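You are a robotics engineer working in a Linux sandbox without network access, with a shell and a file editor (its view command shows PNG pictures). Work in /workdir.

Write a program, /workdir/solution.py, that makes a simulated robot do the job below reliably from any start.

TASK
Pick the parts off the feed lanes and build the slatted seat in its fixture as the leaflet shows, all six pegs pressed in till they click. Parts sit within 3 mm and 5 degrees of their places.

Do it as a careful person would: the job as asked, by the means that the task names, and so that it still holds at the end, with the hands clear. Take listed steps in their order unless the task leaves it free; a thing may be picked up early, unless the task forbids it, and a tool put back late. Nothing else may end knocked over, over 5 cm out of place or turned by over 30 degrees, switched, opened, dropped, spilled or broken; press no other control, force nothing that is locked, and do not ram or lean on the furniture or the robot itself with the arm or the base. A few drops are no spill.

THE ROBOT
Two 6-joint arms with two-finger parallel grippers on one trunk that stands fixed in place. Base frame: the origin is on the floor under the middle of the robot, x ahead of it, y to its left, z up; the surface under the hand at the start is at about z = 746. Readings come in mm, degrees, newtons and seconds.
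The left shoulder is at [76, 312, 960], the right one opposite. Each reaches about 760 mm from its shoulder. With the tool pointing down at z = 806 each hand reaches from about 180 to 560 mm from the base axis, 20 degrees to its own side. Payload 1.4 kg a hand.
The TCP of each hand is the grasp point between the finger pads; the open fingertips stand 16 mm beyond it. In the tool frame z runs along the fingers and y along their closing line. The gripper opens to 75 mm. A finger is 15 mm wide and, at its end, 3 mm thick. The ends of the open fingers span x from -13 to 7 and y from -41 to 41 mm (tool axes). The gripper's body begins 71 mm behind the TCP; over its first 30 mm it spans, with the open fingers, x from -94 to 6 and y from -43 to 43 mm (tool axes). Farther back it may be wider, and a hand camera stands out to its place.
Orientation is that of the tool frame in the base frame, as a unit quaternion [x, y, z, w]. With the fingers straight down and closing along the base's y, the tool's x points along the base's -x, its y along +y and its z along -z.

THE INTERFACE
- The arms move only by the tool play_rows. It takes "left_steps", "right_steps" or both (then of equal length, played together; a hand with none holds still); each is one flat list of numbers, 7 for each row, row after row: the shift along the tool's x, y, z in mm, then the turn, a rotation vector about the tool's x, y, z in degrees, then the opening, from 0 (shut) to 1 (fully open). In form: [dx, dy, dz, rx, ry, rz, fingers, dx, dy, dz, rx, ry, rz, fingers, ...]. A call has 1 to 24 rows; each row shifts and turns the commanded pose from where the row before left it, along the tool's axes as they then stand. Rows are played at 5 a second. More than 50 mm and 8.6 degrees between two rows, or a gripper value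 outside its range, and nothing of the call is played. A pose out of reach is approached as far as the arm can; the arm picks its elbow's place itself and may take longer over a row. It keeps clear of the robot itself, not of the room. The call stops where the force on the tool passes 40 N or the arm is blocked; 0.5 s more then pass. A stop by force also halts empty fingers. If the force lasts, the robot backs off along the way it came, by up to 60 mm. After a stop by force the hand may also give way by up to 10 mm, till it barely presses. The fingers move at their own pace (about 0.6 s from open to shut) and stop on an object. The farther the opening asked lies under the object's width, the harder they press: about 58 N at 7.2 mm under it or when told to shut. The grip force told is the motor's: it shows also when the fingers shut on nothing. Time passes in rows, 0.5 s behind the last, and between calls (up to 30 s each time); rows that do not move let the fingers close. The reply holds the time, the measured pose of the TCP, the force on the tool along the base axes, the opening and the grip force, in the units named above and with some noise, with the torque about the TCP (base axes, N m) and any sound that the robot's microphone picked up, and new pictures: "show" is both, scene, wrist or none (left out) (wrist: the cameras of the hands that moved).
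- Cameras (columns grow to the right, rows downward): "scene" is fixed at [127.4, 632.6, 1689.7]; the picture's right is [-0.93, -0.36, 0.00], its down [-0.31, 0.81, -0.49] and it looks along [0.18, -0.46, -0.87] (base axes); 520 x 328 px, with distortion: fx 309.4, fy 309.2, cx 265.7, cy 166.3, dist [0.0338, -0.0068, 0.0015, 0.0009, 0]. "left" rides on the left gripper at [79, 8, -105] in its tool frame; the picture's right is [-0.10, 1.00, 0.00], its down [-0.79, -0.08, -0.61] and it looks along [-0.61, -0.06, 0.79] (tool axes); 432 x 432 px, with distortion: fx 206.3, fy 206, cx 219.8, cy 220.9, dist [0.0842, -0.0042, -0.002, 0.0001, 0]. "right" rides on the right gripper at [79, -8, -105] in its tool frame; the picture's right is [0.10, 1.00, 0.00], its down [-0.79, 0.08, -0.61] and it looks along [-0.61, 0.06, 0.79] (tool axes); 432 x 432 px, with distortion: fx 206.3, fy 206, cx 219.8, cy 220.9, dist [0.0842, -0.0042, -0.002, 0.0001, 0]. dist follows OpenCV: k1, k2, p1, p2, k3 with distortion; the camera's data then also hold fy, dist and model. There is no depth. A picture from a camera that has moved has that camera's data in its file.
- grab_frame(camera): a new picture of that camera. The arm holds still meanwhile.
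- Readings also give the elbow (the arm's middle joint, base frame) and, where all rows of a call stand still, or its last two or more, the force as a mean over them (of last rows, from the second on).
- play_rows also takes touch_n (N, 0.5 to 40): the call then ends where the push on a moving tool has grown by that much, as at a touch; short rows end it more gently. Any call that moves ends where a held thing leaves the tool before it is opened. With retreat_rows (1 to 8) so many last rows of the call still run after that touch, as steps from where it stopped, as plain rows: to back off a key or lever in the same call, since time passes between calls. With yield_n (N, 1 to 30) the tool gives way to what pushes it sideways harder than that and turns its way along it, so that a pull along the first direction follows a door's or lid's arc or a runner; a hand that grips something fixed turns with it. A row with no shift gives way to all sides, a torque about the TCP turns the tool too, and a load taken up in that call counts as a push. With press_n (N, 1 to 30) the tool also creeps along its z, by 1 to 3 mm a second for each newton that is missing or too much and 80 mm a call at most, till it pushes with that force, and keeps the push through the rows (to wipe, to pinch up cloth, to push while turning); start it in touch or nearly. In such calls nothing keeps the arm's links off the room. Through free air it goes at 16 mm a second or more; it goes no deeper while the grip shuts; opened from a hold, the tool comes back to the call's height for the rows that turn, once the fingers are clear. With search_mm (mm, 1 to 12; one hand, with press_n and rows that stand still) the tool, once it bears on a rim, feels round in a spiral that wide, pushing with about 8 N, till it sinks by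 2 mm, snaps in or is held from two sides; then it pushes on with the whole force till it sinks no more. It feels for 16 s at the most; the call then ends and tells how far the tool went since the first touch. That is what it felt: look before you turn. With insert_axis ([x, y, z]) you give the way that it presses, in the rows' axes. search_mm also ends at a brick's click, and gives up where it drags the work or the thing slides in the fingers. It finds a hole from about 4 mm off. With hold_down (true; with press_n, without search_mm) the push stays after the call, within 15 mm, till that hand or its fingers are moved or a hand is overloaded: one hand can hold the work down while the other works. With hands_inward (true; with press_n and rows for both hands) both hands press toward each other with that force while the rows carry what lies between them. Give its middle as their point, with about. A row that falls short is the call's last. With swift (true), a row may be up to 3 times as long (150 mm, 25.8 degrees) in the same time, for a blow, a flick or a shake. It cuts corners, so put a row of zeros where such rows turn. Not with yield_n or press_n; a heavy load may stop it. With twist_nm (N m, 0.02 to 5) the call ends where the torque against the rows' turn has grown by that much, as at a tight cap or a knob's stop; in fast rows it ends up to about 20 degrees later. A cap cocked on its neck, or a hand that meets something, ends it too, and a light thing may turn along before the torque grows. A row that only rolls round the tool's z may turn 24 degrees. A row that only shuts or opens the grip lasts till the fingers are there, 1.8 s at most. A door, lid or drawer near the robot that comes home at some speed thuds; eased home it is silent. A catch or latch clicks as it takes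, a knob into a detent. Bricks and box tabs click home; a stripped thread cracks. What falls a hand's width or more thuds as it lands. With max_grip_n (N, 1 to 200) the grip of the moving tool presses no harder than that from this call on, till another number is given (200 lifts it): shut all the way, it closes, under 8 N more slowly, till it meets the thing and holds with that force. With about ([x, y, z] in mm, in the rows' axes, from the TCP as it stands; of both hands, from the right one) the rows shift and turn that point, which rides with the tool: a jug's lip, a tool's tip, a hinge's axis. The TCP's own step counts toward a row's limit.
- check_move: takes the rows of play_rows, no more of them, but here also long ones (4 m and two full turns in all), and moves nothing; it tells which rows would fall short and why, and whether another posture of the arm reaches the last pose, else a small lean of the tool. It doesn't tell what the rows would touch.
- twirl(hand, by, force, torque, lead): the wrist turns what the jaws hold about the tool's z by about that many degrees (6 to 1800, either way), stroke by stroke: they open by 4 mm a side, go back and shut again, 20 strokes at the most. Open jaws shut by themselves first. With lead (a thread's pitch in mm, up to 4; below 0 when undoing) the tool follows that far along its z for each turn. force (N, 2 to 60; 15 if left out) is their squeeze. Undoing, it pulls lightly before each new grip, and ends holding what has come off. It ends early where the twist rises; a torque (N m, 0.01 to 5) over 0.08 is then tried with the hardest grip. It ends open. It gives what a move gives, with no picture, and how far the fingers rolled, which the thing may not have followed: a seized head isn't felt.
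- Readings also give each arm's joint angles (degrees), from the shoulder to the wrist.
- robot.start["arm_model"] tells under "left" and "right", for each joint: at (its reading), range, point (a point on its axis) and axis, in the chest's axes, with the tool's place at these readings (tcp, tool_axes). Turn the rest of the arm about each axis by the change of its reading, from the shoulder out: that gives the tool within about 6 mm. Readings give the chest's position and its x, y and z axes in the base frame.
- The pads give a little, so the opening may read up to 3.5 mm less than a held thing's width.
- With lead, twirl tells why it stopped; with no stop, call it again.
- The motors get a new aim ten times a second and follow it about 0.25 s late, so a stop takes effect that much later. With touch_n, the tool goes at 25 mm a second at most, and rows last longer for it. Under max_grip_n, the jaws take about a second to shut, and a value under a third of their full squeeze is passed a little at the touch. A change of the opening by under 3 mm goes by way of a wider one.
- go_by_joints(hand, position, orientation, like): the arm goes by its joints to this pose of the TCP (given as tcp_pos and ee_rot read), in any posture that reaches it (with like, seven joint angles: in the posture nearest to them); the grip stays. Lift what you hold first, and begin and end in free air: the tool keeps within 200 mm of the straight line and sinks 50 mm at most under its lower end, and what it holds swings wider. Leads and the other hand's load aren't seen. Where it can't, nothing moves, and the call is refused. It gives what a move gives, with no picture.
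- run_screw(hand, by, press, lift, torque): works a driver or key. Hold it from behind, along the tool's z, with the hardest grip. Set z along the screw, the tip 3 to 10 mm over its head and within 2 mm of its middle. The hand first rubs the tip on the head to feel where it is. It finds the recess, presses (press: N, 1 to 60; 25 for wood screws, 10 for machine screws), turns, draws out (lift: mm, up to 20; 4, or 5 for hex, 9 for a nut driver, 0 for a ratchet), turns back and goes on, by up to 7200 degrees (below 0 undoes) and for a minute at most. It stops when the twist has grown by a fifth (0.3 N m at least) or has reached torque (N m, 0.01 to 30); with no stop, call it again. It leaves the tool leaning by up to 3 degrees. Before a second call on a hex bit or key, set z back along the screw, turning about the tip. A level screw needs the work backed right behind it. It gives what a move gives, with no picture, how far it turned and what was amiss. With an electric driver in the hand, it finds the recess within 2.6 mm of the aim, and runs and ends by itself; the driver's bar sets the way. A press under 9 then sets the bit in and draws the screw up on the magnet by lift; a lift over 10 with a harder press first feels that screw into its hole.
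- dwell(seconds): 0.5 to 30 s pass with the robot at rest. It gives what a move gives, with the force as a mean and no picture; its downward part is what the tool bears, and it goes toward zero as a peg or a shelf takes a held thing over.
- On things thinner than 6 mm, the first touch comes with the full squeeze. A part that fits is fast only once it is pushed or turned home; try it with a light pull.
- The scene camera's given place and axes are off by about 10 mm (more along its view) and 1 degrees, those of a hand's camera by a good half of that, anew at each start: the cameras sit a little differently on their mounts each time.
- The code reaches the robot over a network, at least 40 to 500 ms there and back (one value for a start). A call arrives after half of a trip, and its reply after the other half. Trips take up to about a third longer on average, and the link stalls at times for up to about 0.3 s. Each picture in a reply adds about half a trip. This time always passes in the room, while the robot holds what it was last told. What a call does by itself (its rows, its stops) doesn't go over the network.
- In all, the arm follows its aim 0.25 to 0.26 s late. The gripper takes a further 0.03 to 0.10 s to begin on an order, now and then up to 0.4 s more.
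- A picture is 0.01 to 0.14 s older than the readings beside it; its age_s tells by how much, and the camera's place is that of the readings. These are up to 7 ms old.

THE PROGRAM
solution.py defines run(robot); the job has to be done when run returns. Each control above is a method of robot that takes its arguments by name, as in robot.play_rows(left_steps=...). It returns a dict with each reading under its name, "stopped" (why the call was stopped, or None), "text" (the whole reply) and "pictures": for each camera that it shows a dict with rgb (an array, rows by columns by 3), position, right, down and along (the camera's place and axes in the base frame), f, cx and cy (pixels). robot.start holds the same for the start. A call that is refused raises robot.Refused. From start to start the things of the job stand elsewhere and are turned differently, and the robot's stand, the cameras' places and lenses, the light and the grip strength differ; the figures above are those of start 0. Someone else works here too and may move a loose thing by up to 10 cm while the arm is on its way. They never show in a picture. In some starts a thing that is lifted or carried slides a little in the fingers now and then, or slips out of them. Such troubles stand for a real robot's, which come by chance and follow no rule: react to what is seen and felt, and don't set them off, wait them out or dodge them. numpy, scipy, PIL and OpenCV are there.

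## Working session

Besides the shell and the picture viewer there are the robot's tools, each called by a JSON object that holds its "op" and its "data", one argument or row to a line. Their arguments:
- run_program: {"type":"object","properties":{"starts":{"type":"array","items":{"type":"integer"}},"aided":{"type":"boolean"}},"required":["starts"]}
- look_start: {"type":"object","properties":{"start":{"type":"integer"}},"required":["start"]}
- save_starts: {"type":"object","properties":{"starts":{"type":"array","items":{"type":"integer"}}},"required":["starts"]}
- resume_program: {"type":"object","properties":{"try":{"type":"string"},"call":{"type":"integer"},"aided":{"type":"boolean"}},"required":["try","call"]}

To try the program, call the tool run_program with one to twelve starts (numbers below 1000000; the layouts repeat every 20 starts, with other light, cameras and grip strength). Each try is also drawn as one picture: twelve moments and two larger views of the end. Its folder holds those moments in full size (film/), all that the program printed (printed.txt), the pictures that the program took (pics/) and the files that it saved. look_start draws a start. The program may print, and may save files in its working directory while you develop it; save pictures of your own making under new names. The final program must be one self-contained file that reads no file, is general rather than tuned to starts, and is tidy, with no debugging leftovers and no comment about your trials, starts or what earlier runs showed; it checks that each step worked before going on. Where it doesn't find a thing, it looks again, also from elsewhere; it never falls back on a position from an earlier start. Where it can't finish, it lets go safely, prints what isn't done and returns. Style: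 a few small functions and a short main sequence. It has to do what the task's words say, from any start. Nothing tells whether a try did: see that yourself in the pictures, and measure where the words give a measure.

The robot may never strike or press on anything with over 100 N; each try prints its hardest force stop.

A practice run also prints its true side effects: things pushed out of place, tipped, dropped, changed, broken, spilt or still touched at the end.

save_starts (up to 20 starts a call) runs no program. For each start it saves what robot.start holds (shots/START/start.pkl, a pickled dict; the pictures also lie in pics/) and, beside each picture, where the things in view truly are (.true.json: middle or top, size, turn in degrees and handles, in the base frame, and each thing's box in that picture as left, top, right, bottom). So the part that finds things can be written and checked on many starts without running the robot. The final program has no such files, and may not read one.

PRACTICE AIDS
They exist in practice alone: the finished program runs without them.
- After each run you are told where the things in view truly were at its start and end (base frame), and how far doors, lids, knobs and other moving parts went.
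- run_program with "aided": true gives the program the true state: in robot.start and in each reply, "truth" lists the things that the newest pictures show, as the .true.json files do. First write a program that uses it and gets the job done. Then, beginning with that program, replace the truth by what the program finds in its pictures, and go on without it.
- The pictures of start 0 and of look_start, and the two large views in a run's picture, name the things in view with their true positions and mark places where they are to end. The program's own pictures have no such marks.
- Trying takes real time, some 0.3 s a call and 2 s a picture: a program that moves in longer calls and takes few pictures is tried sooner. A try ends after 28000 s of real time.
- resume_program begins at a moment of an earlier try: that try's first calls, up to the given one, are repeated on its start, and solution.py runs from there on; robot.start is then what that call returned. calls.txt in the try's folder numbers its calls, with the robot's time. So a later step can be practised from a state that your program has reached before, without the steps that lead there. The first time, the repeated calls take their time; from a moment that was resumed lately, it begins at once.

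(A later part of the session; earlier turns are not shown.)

```bash
cd /workdir; wc -l src/*.py; cat src/g_pegs.py src/y_main.py
```

```text
  222 src/a_geom.py
  169 src/b_see.py
  264 src/c_arm.py
  465 src/d_survey.py
   69 src/e_hold.py
  244 src/f_parts.py
  196 src/g_pegs.py
   81 src/y_main.py
  127 src/z_debug.py
 1837 total


# ---------------------------------------------------------------- pegs

def tip_grip(lean):
    """A grip with the very fingertips, which then clear the rail when the peg is home."""
    tool = DOWN @ pose(ry=-lean)
    lowest = apply(tool, [FINGER_TIP[0], FINGER_BACK[0]])[:, 2].min()
    return pose(-apply(tool, [np.clip(lean / 6, -4, 4), 0, 16])[0], 0, -0.5 - lowest) @ tool


def peg_grip(lean, roll=0, aside=0, depth=9, along=0):
    return pose(z=-along) @ DOWN @ pose(ry=-lean) @ pose(rx=roll) @ pose(-aside, 0, -depth)


HEAD_GRIPS = grid((-45, -30, -10, 0, 10, 20, 30, 35, 40, 45, 50, 55, 60), (0, -15, 15, -30, 30), (0, -3, 3), (9, 12), [0])
GRIPS = np.vstack([HEAD_GRIPS, grid((-110, -90, -70, -55, -40, 70, 90, 110), (0, -15, 15), [0], (10, 13), (18, 28))])
GRIP_POSES, ON_SHAFT = np.array([peg_grip(*grip) for grip in GRIPS]), GRIPS[:, 4] > 0
GRIP_COSTS = (np.where(ON_SHAFT, 10, (GRIPS[:, 0] / 30) ** 2 + np.maximum(-GRIPS[:, 0], 0) / 6)
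              + abs(GRIPS[:, 1:4] - [0, 0, 9]) @ [1 / 6, 1 / 4, 1 / 3])
TIP_LEANS = np.arange(-20, 51, 5)
TIP_GRIPS = np.array([tip_grip(lean) for lean in TIP_LEANS])
TURNS = np.array([pose(rz=turn) for turn in range(0, 360, 10)])
PEG_OPENING = 32
PEG_POINTS = grid([0], [0], (-40, -30, -20, -10, 0))


def pick_costs(cell, arm, peg):
    """What it costs to take the peg, for each turn about it and each grip."""
    tools = peg.pose @ TURNS[:, None] @ GRIP_POSES
    eyes = (raised(tools, 55) @ arm.mount)[..., :3, 3]
    unseen = hidden(np.vstack([STAND.boxes, FIXTURE.boxes]), peg.pose[:3, 3], eyes.reshape(-1, 3)).reshape(eyes.shape[:2])
    return awkwardness(arm, tools, PEG_OPENING, cell.things(peg)) + 2 * unseen + GRIP_COSTS + cell.doubt(len(TURNS), 1)


def next_peg(cell):
    """Share out the loose pegs to the free holes. Returns the easiest of those jobs: cost, arm, peg, tool pose, hole."""
    pegs, holes = cell.all("peg"), cell.free_slots("peg")
    seated = [hole @ TURNS[:, None] @ GRIP_POSES for hole in holes]
    to_seat = [[(strain(arm, tools, PEG_OPENING).min(0) + 100 * ON_SHAFT) for tools in seated] for arm in cell.arms]
    costs = np.array([[pick_costs(cell, arm, peg) + np.array(seat)[:, None] for arm, seat in zip(cell.arms, to_seat)]
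                      for peg in pegs]).swapaxes(1, 2)
    least = costs.min((2, 3, 4))
    peg, hole = min(zip(*linear_sum_assignment(least)), key=lambda job: least[job])
    arm, turn, grip = cheapest(costs[peg, hole])
    print("plan", least[linear_sum_assignment(least)], cell.arms[arm].name, twist(pegs[peg].pose), holes[hole][:2, 3], turn * 10, GRIPS[grip]) #D
    return least[peg, hole], cell.arms[arm], pegs[peg], TURNS[turn] @ GRIP_POSES[grip], holes[hole]


def above(tool, height):
    """The tool's pose on its way up, with no shift along the fingers' closing line."""
    return pose(*height * unit([0, 0, 1] - tool[:3, 1] * tool[2, 1])) @ tool


def close_on_peg(cell, arm, peg, grip, cov):
    """Come down on the peg, looking twice on the way, and shut the fingers on it."""
    make_way(cell, arm)
    arm.fingers = PEG_OPENING / 75
    if norm(twist(inv(arm.tool()) @ raised(peg.pose @ grip, 45))) > 30:
        travel(arm, peg.pose @ grip)
    for height in (55, 24):
        arm.settle(arm.within_reach(raised(peg.pose @ grip, height)), 2.5)
        peg.cov = cov if height > 50 else peg.cov + cov / 4
        view = cell.look(arm, (5, 4, 3, 2, 1.5, 1))
        print("peg at", twist(peg.pose), merit(peg)) #D
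        if peg in cell.loose and (peg.samples > 25 and peg.support < 0.4 or head_missing(view, peg, cell.things(peg))):
            cell.forget(peg)
            raise Failed("a peg is no longer where it was seen")
    arm.settle(above(peg.pose @ grip, 18), 1.5)
    arm.move(above(peg.pose @ grip, 8), speed=5)
    arm.settle(peg.pose @ grip, 0.8, most=5)
    arm.grip(0)
    print("opening", arm.opening) #D
    if not 5 < arm.opening < 23:
        cell.forget(peg)
        raise Failed("the fingers missed a peg")


def pick_peg(cell, arm, peg, grip):
    close_on_peg(cell, arm, peg, grip, PEG_SPREAD)
    held = inv(arm.tool()) @ peg.pose
    held[1, 3] = 0
    lift(cell, arm, peg, held, (1, 0.5, 1, 3, 3, 1))
    print("in hand", twist(arm.held() @ grip), merit(arm.load)) #D


def true_hole(cell, slot):
    """The slot of a peg, moved to where the hole in the uppermost part is seen to be."""
    holes = [apply(part.pose, [x, 0, 0]) for part in cell.placed if part.kind != "peg" for x in part.shape.holes]
    top = max((hole for hole in holes if norm(hole[:2] - slot[:2, 3]) < 10), key=lambda hole: hole[2])
    return pose(*top[:2], slot[2, 3])


def start_peg(cell, arm, slot):
    """Bring the held peg over its hole, feel it in as far as the fingers allow, and let go of it."""
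    for attempt in range(3):
        costs = awkwardness(arm, arm.holding(raised(slot, 10) @ TURNS), 26, cell.things())
        turn = TURNS[(costs + attempt * cell.doubt(len(TURNS))).argmin()]
        at = lambda height: arm.holding(raised(true_hole(cell, slot), height) @ turn)
        believed = lambda: twist(inv(true_hole(cell, slot) @ turn) @ arm.carried()) #D
        travel(arm, at(70))
        for height in (70, 48):
            arm.settle(arm.within_reach(at(height)), 2)
            check_load(cell, arm)
        arm.settle(at(40), 0.7)
        print("hover", costs.min(), believed(), twist(arm.held())) #D
        _save(cell, "over hole") #D
        arm.heard = ""
        arm.play([], wait=2, free=False, press_n=15, search_mm=6, insert_axis=(-arm.tool()[2, :3]).tolist())
        clicked = "snap" in arm.heard
        height = (arm.carried() - slot)[2, 3]
        print("felt", believed(), arm.force, clicked) #D
        if clicked or max((check_load(cell, arm) - slot)[2, 3], height) < 29:
            release(arm, cell.placed, 45).clicked = clicked
            return
        print("! peg not in", believed()) #D
        arm.move(raised(arm.tool(), 50 - height), speed=6)
    raise Failed("a peg does not go into its hole")


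def press_peg(cell, peg):
    """Take the peg's head with the fingertips, and press till it clicks."""
    slot = true_hole(cell, min(SLOTS["peg"], key=lambda slot: norm(slot - peg.pose)))
    for newtons in (22, 30, 30):
        peg.pose = pose(*slot[:2, 3], peg.pose[2, 3])
        tools = peg.pose @ TURNS[:, None] @ TIP_GRIPS
        costs = [awkwardness(arm, tools, PEG_OPENING, cell.things(peg)) + (TIP_LEANS / 30) ** 2 + cell.doubt(len(TURNS), 1)
                 + norm((tools - arm.tool()) * [1, 1, 1, 0.01], axis=(2, 3)) for arm in cell.arms]
        arm, turn, lean = cheapest(np.array(costs))
        print("press", np.min(costs), arm, turn * 10, TIP_LEANS[lean]) #D
        arm = cell.arms[arm]
        close_on_peg(cell, arm, peg, TURNS[turn] @ TIP_GRIPS[lean], spread(0.3, 0.3, 2, 0.5, 0.5, 0.01))
        held, arm.heard = inv(arm.tool()) @ peg.pose, ""
        if arm.play([raised(arm.reading, -depth) for depth in range(5, 111, 5)], touch_n=newtons):
            arm.relax()
        peg.pose, clicked = arm.tool() @ held, "snap" in arm.heard
        print("pressed", twist(inv(slot) @ peg.pose), arm.force, clicked) #D
        back_off(arm, 45)
        peg.pose, peg.cov = pose(*slot[:2, 3], max(peg.pose[2, 3], slot[2, 3])), spread(0.3, 0.3, 2, 0.5, 0.5, 0.01)
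        cell.look(arm)
        print("peg seen", twist(inv(slot) @ peg.pose), merit(peg)) #D
        if clicked or newtons > 25 and (peg.pose - slot)[2, 3] < 0.7:
            peg.clicked = True
            return
        print("! no click") #D
    raise Failed("a peg does not click")


def resting_places(cell):
    """Free places for a peg, each with a cost: upright on the table, or else lying in the middle of the fixture."""
    spots = [pose(x, y, TABLE + 40) for x, y in grid((178, 230, 260), range(-300, 401, 35))]
    spots += [pose(x, y, z + 9, rz=turn) @ pose(ry=-84) for x, y, z, turn in grid((-58, 0, 58), (-30, 30), (0, 18), (90, 180, 270))]
    spots = np.array([spot for spot in spots if room(apply(raised(spot, 15), PEG_POINTS), cell.things()).min() > 11
                      and -1 < room(apply(spot, PEG_POINTS), cell.things())[0] < 6 and apart(spot, cell.all("peg"), 60)])
    later = spots[:, None] @ np.concatenate([TURNS[::3] @ peg_grip(lean, depth=12) for lean in (10, 35, 60)])
    costs = np.min([awkwardness(arm, later, PEG_OPENING, cell.things()) for arm in cell.arms], axis=(0, 2))
    return spots, costs + 10 * (spots[:, 2, 2] < 0.9)


def put_down_peg(cell, arm):
    """Put the held peg where its head can be taken with ease."""
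    spots, costs = resting_places(cell)
    goals = spots[:, None] @ TURNS
    costs = costs[:, None] + awkwardness(arm, arm.holding(goals), PEG_OPENING, cell.things())
    goal = goals[cheapest(costs + norm((goals - arm.tool())[..., :2, 3], axis=-1) / 200 + cell.doubt(len(spots), 1))]
    print("put down", costs.min(), twist(goal)) #D
    travel(arm, arm.holding(goal))
    arm.settle(arm.within_reach(arm.holding(raised(goal, 30))), 2)
    check_load(cell, arm)
    arm.settle(arm.holding(raised(goal, 8)), 1.5)
    arm.move(arm.holding(raised(goal, -4)), speed=2)
    release(arm, [], 45)


def move_peg(cell, peg):
    """Take a peg that is in the way, or lies so that it cannot be brought into a hole, to a better place."""
    costs = np.array([pick_costs(cell, arm, peg) for arm in cell.arms])
    arm, turn, grip = cheapest(costs)
    print("move peg", costs.min(), arm, turn * 10, GRIPS[grip]) #D
    if costs.min() > 2 * TOO_AWKWARD:
        cell.forget(peg)
        raise Failed("a peg lies where the hands cannot take it")
    pick_peg(cell, cell.arms[arm], peg, TURNS[turn] @ GRIP_POSES[grip])
    put_down_peg(cell, cell.arms[arm])
    take_stock(cell, cell.busy.tool())


def fit_peg(cell):
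    cost, arm, peg, grip, slot = next_peg(cell)
    if cost > TOO_AWKWARD and peg.pose[2, 2] < 0.9:
        return move_peg(cell, peg)
    if cost > 2 * TOO_AWKWARD:
        raise Failed("a peg stands where the hands cannot take it")
    pick_peg(cell, arm, peg, grip)
    _trouble(cell, arm, slot) #D
    start_peg(cell, arm, slot)


# ---------------------------------------------------------------- the job

def in_the_way(cell):
    """The loose pegs that lie where the seat is to be."""
    return [peg for peg in cell.all("peg") if (abs(apply(peg.pose, PEG_POINTS)[:, :2]) < 149).all(1).any()]


def next_step(cell):
    """Do the next thing that the leaflet asks for."""
    if cell.unclicked():
        return press_peg(cell, cell.unclicked()[0])
    kind = next(kind for kind in SLOTS if cell.free_slots(kind))
    _save(cell, kind) #D
    if not cell.all(kind):
        raise Failed(f"no {kind} was found")
    if kind == "peg":
        return fit_peg(cell)
    if in_the_way(cell):
        return move_peg(cell, in_the_way(cell)[0])
    return fit_part(cell, kind)


def let_go(cell, arm):
    """Put down what the arm holds, and take the open hand clear."""
    if arm.load:
        (put_down_peg if arm.load.kind == "peg" else put_down_part)(cell, arm)
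    elif not arm.fingers:
        arm.grip(max(arm.opening + 10, PEG_OPENING))
    park(arm)


def left_to_do(cell):
    places = [f"place a {kind}" for kind in SLOTS for _ in cell.free_slots(kind)]
    return places + ["click a peg home"] * (len(cell.free_slots("peg")) + len(cell.unclicked()))


def assemble(cell):
    """Build the seat step by step. At first and after a setback, free the hands and look for whatever is missing."""
    under_way = False
    while left_to_do(cell) and cell.setbacks < 9:
        before = len(left_to_do(cell))
        try:
            if not under_way:
                scene = cell.busy.tool()
                for arm in cell.arms:
                    let_go(cell, arm)
                take_stock(cell, scene)
            next_step(cell)
            under_way = True
        except Failed as failure:
            print(f"Setback: {failure}.")
            _save(cell, "setback") #D
            under_way = False
        cell.setbacks = 0 if len(left_to_do(cell)) < before else cell.setbacks + 1


def withdraw(cell, arm):
    """Take the hand clear at the end, with its fingers open."""
    try:
        let_go(cell, arm)
    except (Failed, cell.robot.Refused):
        arm.load = None
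        arm.grip(75)
        arm.move(arm.within_reach(raised(arm.tool(), 80)))


def run(robot):
    cell = Cell(robot)
    try:
        for arm in cell.arms:
            make_way(cell, arm)
            calibrate(cell, arm)
        assemble(cell)
    except (Failed, robot.Refused) as failure:
        print(f"Stopped: {failure}.")
    for arm in cell.arms:
        withdraw(cell, arm)
    undone = ", ".join(left_to_do(cell))
    print(f"Not done: {undone}." if undone else "Done: the seat is built and all pegs are home.")
```

```bash
cd /workdir; cat src/c_arm.py src/e_hold.py
```

```text
# ---------------------------------------------------------------- the arms

JOINT_RANGE = np.array([[-148, 173], [-88, 118], [22, 175], [-88, 88], [2, 178], [-118, 118]], float)
LINK_MASSES = ((1, (0, 0, 130), 1.3), (2, (-50, 0, 120), 0.9), (3, (0, 0, 40), 0.4), (4, (0, 0, 20), 0.35),
               (5, (8, 0, 70), 0.7))


def joint_axes(side):
    return np.array([(0, 0, -side), (0, 1, 0), (0, 1, 0), (0, 1, 0), (-side, 0, 0), (0, 0, -side)], float)


def link_frames(side, joints):
    """The frame behind each joint and last that of the tool, in the robot's base frame."""
    links = ((60, 300 * side, 960), (20, 0, 0), (0, 0, 264), (-60, 0, 245), (0, 0, 73.7), (0, 0, 0))
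    turns = joint_axes(side) * (joints - [0, 0, 0, 0, 90, 0])[..., None]
    steps = poses(np.concatenate([np.broadcast_to(links, turns.shape), turns], -1))
    return list(itertools.accumulate([*np.moveaxis(steps, -3, 0), pose(44, 0, 166.5)], np.matmul))


def solve_joints(side, tools):
    """The joint angles for tool poses in the base frame; beyond reach, the elbow's leaves its range."""
    x, z = tools[..., :3, 0], tools[..., :3, 2]
    wrist = tools[..., :3, 3] - 166.5 * z - 44 * x - [60, 300 * side, 960]
    yaw, out = np.arctan2(wrist[..., 1], wrist[..., 0]), unit(wrist * [1, 1, 0])
    across = np.cross([0, 0, 1], out)
    pitch = np.arctan2(dot(z, out), z[..., 2]) % (2 * np.pi)
    r, h = dot(wrist, out) - 20 - 73.7 * np.sin(pitch), wrist[..., 2] - 73.7 * np.cos(pitch)
    bend = np.arccos(np.clip((r * r + h * h - 264 ** 2 - 252.2 ** 2) / (2 * 264 * 252.2), -1, 1))
    shoulder = np.arctan2(r, h) - np.arctan2(252.2 * np.sin(bend), 264 + 252.2 * np.cos(bend))
    elbow, unrolled = bend + np.arctan2(60, 245), unit(np.cross(across, z))
    roll = np.arctan2(dot(x, np.cross(z, unrolled)), dot(x, unrolled))
    lean = np.pi / 2 + side * np.arcsin(np.clip(dot(z, across), -1, 1))
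    return np.degrees(np.stack([-side * yaw, shoulder, elbow, pitch - shoulder - elbow, lean, -side * roll], -1))


def trunk_gap(readings, opening):
    """How far the hand keeps from the space round the arms' platform, which the robot does not let it enter."""
    sides = [(x, max(opening / 2 + 20.5, 36), -57) for x in (3, -91)] + [(-90, 36, -136), (0, opening / 2 + 3.5, 0)]
    points = apply(readings, [*sides, *np.multiply(sides, [1, -1, 1]), (94, 0, -126)])
    return np.maximum(points[..., 0] - 170, points[..., 2] - 877).min(-1)


def gravity_torques(side, joints):
    frames = np.array(link_frames(side, joints)[:6])
    axes, moments = np.einsum("jab,jb->ja", frames[:, :3, :3], joint_axes(side)), np.zeros((6, 3))
    for link, centre, mass in LINK_MASSES:
        moments[:link + 1] += (apply(frames[link], centre) - frames[:link + 1, :3, 3]) * mass * 9.81e-3
    return moments[:, 0] * axes[:, 1] - moments[:, 1] * axes[:, 0]


class Calibration:
    """A Kalman filter for where an arm's camera truly is at given joint readings.

    Its state: the base's shift and turn, the joints' offsets, their flex under the arm's weight, the
    camera's shift on its mount, and a rest that only holds near the last posture.
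    """
    REST = np.array([1.0, 1.0, 1.0, 0.25, 0.25, 0.25])

    def __init__(self, side, mount):
        self.side, self.mount, self.base, self.joints = side, mount, np.eye(4), np.zeros(6)
        self.state = np.r_[np.zeros(10), 0, 0.03, 0, 0.85, 1.8, 0, np.zeros(12)]
        self.cov = spread(15, 15, 4, 3, 1, 1, 2, 2, 2, 4, 0.01, 0.12, 0.2, 0.4, 0.6, 0.01,
                          1.5, 1.5, 1.5, 0.5, 0.5, 0.5, *self.REST)

    def camera(self, joints, state=None, torques=None):
        s = self.state if state is None else state
        torques = gravity_torques(self.side, joints) if torques is None else torques
        tool = link_frames(self.side, joints + s[4:10] + s[10:16] * torques)[-1]
        return pose(*s[:3], rz=s[3]) @ self.base @ tool @ self.mount @ pose(*s[16:22] + s[22:])

    def joints_for(self, tools):
        """Roughly the joint readings at which the tool truly has these poses."""
        s = self.state
        tools = inv(pose(*s[:3], rz=s[3]) @ self.base) @ tools @ self.mount @ inv(self.mount @ pose(*s[16:22]))
        return solve_joints(self.side, tools) - s[4:10] - s[10:16] * [0, 11, 5, 0, 0, 0]

    def predict(self, joints):
        """The camera's pose and covariance."""
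        keep = 0.9 * np.exp(-norm(joints - self.joints) / 30)
        fade = np.r_[np.ones(22), [keep] * 6]
        self.state, self.joints = self.state * fade, joints
        self.cov = self.cov * np.outer(fade, fade) + spread(*np.zeros(22), *self.REST) * (1 - keep ** 2)
        torques = gravity_torques(self.side, joints)
        self.guess = self.camera(joints, None, torques)
        self.slope = np.array([twist(inv(self.guess) @ self.camera(joints, self.state + 0.01 * axis, torques))
                               for axis in np.eye(28)]).T / 0.01
        return self.guess, self.slope @ self.cov @ self.slope.T

    def update(self, view):
        before = self.slope @ self.cov @ self.slope.T
        gain = self.cov @ self.slope.T @ inv(before)
        self.state = self.state + gain @ twist(inv(self.guess) @ view.pose)
        self.cov = self.cov - gain @ (before - view.cov) @ gain.T


def told_camera(picture):
    axes = np.array([picture["right"], picture["down"], picture["along"]]).T
    return pose(*picture["position"], *Rotation.from_matrix(axes).as_rotvec(degrees=True))


class Arm:
    """One arm. Its moves take true tool poses in the world frame."""

    def __init__(self, robot, name):
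        self.robot, self.name, self.side = robot, name, 1 if name == "left" else -1
        self.load, self.fingers, self.heard = None, 1.0, ""
        self.read(robot.start)
        self.aim, self.lag = self.reading, np.eye(4)
        self.told_mount = inv(self.reading) @ told_camera(robot.start["pictures"][name])
        self.calibration = Calibration(self.side, self.told_mount)

    def read(self, reply):
        turn = Rotation.from_quat(reply[self.name + "_ee_rot"]).as_rotvec(degrees=True)
        self.reading = pose(*reply[self.name + "_tcp_pos"], *turn)
        self.opening, self.reply = reply[self.name + "_grip_width"], reply
        self.force = np.array(reply[self.name + "_ft_force"])

    @property
    def joints(self):
        return solve_joints(self.side, self.reading)

    @property
    def mount(self):
        return self.calibration.mount

    def tool(self, joints=None):
        return self.calibration.camera(self.joints if joints is None else joints) @ inv(self.mount)

    def held(self):
        """The pose of the load in the tool's frame."""
        return self.mount @ self.load.pose

    def carried(self):
        """The pose of the load in the world."""
        return self.tool() @ self.held()

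    def holding(self, at):
        """The tool pose that puts the load at this pose."""
        return at @ inv(self.held())

    def reading_for(self, goal):
        """The pose that the arm reads when its tool truly is at the goal."""
        reading = inv(self.calibration.base) @ goal
        for _ in range(3):
            joints = solve_joints(self.side, reading)
            reading = link_frames(self.side, joints)[-1] @ inv(self.tool(joints)) @ goal
        return reading

    def slack(self, goals, opening=None):
        """The degrees left to the end of a joint's range at each goal, or with an opening the mm to the trunk if less.

        Those of a stretched elbow count less, as they give little more reach.
        """
        joints = self.calibration.joints_for(goals)
        slack = np.minimum(joints - JOINT_RANGE[:, 0], JOINT_RANGE[:, 1] - joints).min(-1)
        slack = np.minimum(slack, 0.45 * (joints[..., 2] - JOINT_RANGE[2, 0]))
        return np.minimum(slack, trunk_gap(link_frames(self.side, joints)[-1], opening)) if opening else slack

    def within_reach(self, goal):
        """The goal, with the tool leaning outward as far as the arm needs it to."""
        out = goal[:3, 3] - apply(self.calibration.base, [60, 300 * self.side, 0])
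        axis, leans = np.cross(out, [0, 0, 1]) / norm(out[:2]), []
        for angle in range(0, 46, 3):
            leans.append(about(goal[:3, 3], pose(0, 0, 0, *axis * angle)) @ goal)
            if self.slack(leans[-1]) > 4:
                break
        return max(leans, key=self.slack)

    def off_trunk(self, aim):
        """The aim, with the hand leaning away from the trunk as far as it has to."""
        leans = about(aim[:3, 3], poses(grid(*[[0]] * 4, range(16), [0]))) @ aim
        return leans[np.minimum(trunk_gap(leans, max(self.opening, 75 * self.fingers)), 3).argmax()]

    def play(self, path, wait=0, free=True, **options):
        """Play a path of readings. In free air the arm's present lag behind its aim is made up for."""
        if free:
            self.lag = inv(self.reading) @ self.aim
        rows = []
        for point in path:
            point = self.off_trunk(point @ self.lag)
            step = twist(inv(self.aim) @ point)
            count = int(max(norm(step[:3]) / 45, norm(step[3:]) / 8)) + 1
            points = [between(self.aim, point, k / count) for k in range(count + 1)]
            rows += [[*twist(inv(a) @ b), self.fingers] for a, b in zip(points, points[1:])]
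            self.aim = point
        rows += [[0, 0, 0, 0, 0, 0, self.fingers]] * wait
        for k in range(0, len(rows), 24):
            steps = {self.name + "_steps": [float(v) for row in rows[k:k + 24] for v in row]}
            self.read(self.robot.play_rows(**steps, **options))
            self.heard += self.reply["text"]
            stopped = self.reply["stopped"] or "out of reach" in self.reply["text"]
            if stopped:
                self.aim, self.lag = self.reading, np.eye(4)
            if self.load and self.opening < 4:
                kind, self.load = self.load.kind, None
                raise Failed(f"the {kind} slipped out of the fingers")
            if stopped:
                return False
        return True

    def move(self, *goals, speed=30, **options):
        """Go through the goals in straight lines, at that many mm a row."""
        path, last = [], self.reading
        for goal in map(self.reading_for, goals):
            count = int(norm(goal[:3, 3] - last[:3, 3]) / speed) + 1
            path += [between(last, goal, (k + 1) / count) for k in range(count)]
            last = goal
        return self.play(path, **options)

    def press(self, *goals, speed=3, **options):
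        """Aim through goals that lie beyond what the tool touches: the soft joints turn that into a push."""
        path, last = [], self.aim @ inv(self.lag)
        for goal in map(self.reading_for, goals):
            step = twist(inv(last) @ goal)
            count = int(max(norm(step[:3]), 1.5 * norm(step[3:])) / speed) + 1
            path += [between(last, goal, (k + 1) / count) for k in range(count)]
            last = goal
        return self.play(path, free=False, **options)

    def relax(self):
        self.press(self.tool(), speed=6)

    def swing(self, goal):
        """Go to the goal by the joints, starting and stopping softly. The shoulder lifts where the load would hang low."""
        change = solve_joints(self.side, self.reading_for(goal)) - self.joints
        count = int(max(abs(change[:3]).max() / 4, abs(change).max() / 6)) + 2
        shares = (1 - np.cos(np.linspace(0, np.pi, count + 1)[1:])) / 2
        path = self.joints + change * shares[:, None]
        for joints in path if self.load else ():
            while apply(self.tool(joints) @ self.held(), self.load.shape.corners)[:, 2].min() < 88:
                joints[1] -= 0.5
        return self.play(link_frames(self.side, path)[-1])

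    def settle(self, goal, within, most=15):
        """Move to the goal, and on in small steps against the joints' friction until the readings agree."""
        for k, share in enumerate((1, 0.7, *[0.45] * 8)):
            miss = twist(inv(self.tool()) @ goal)
            if norm(miss * [1, 1, 1, 1.5, 1.5, 1.5]) < within + 0.25 * k or not self.move(between(self.tool(), goal, share)):
                break
        print("    settled", k, twist(inv(self.tool()) @ goal)) #D
        if norm((goal - self.tool())[:3, 3]) > most:
            raise Failed(f"the {self.name} hand did not get to its place")

    def grip(self, opening, **options):
        wait = 2 + int(abs(opening / 75 - self.fingers) * 4)
        self.fingers = min(opening / 75, 1.0)
        self.play([], wait=wait, free=False, **options)

    def picture(self):
        """A picture taken once the arm is at rest."""
        for _ in range(4):
            picture, before = self.robot.grab_frame(camera=self.name)["pictures"][self.name], self.reading
            self.reading = told_camera(picture) @ inv(self.told_mount)
            if norm((self.reading - before)[:3, 3]) < 2:
                break
            print("  moved", twist(inv(before) @ self.reading)) #D
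        return picture

    def view(self, picture=None, joints=None):
        view = View(picture or self.picture(), *self.calibration.predict(self.joints if joints is None else joints))
        view.mask_hand(self.mount, self.opening)
        return view


# ---------------------------------------------------------------- taking and holding

TOO_AWKWARD = 25
SLIDES = poses(grid(range(-12, 13, 3), [0], range(-9, 10, 3), [0], range(-15, 16, 3), [0]))
DROOPS = poses(grid([0], [0], range(0, 7, 2), [0], range(-15, 16, 3), [0]))


def strain(arm, tools, opening):
    """A cost that grows as these tool poses, or those a little above them, near the arm's limits."""
    slack = np.minimum(arm.slack(tools, opening), arm.slack(raised(tools, 35)))
    return 10 * np.exp(-np.maximum(slack, -9) / 3)


def awkwardness(arm, tools, opening, things):
    """The strain at each of these tool poses, plus a cost that grows as the hand nears one of the things."""
    cost, hand = strain(arm, tools, opening), hand_points(arm, opening)
    reached = cost < 30
    for chunk in np.array_split(np.argwhere(reached), reached.sum() // 300 + 1):
        index = tuple(chunk.T)
        cost[index] += 18 * np.exp(-np.maximum(room(apply(tools[index], hand), things).min(1), -5) / 2.1)
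    return np.where(reached, cost, 200)


def cheapest(costs):
    return np.unravel_index(costs.argmin(), costs.shape)


def in_grip(arm, *sigma):
    """The covariance of the load, from its spreads along and about the tool's axes."""
    back = adjoint(inv(arm.held()))
    return back @ spread(*sigma) @ back.T


def check_load(cell, arm):
    """Look, and return where the held thing is. It may have slid in the fingers.

    A peg is too small to show how far from the camera it is, so it is only taken to slide outward or to swing.
    """
    view, load = arm.view(), arm.load
    load.cov = load.cov + in_grip(arm, 0.4, 0.1, 0.4, 0.7, 0.5, 0.2)
    tool, (slides, play) = view.pose @ inv(arm.mount), (DROOPS, 0.7) if load.kind == "peg" else (SLIDES, 2)
    refind(view, load, tool @ slides @ arm.held(), in_grip(arm, play, 0.5, play, 3, 2, 1), cell.things())
    return cell.look(arm, view=view).pose @ load.pose


def lift(cell, arm, thing, held, sigma):
    """Lift the thing that the fingers have shut on, and see how it lies in them."""
    cell.loose.remove(thing)
    arm.load = Thing(thing.kind, thing.shape, inv(arm.mount) @ held, RIGID, True)
    arm.load.cov = in_grip(arm, *sigma)
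    arm.move(raised(arm.tool(), 15), speed=6)
    arm.move(arm.within_reach(raised(arm.tool(), 70)))
    check_load(cell, arm)


def release(arm, things, height):
    """Open the fingers, add what they held to these things, and lift the hand that high off it."""
    thing, arm.load = Thing(arm.load.kind, arm.load.shape, arm.carried(), spread(1, 1, 2, 2, 1.5, 0.5)), None
    things.append(thing)
    back_off(arm, height)
    return thing


def back_off(arm, height):
    arm.grip(arm.opening + 10)
    arm.move(backed(arm.tool(), 20), speed=7)
    arm.move(arm.within_reach(raised(arm.tool(), height - 20)))
```

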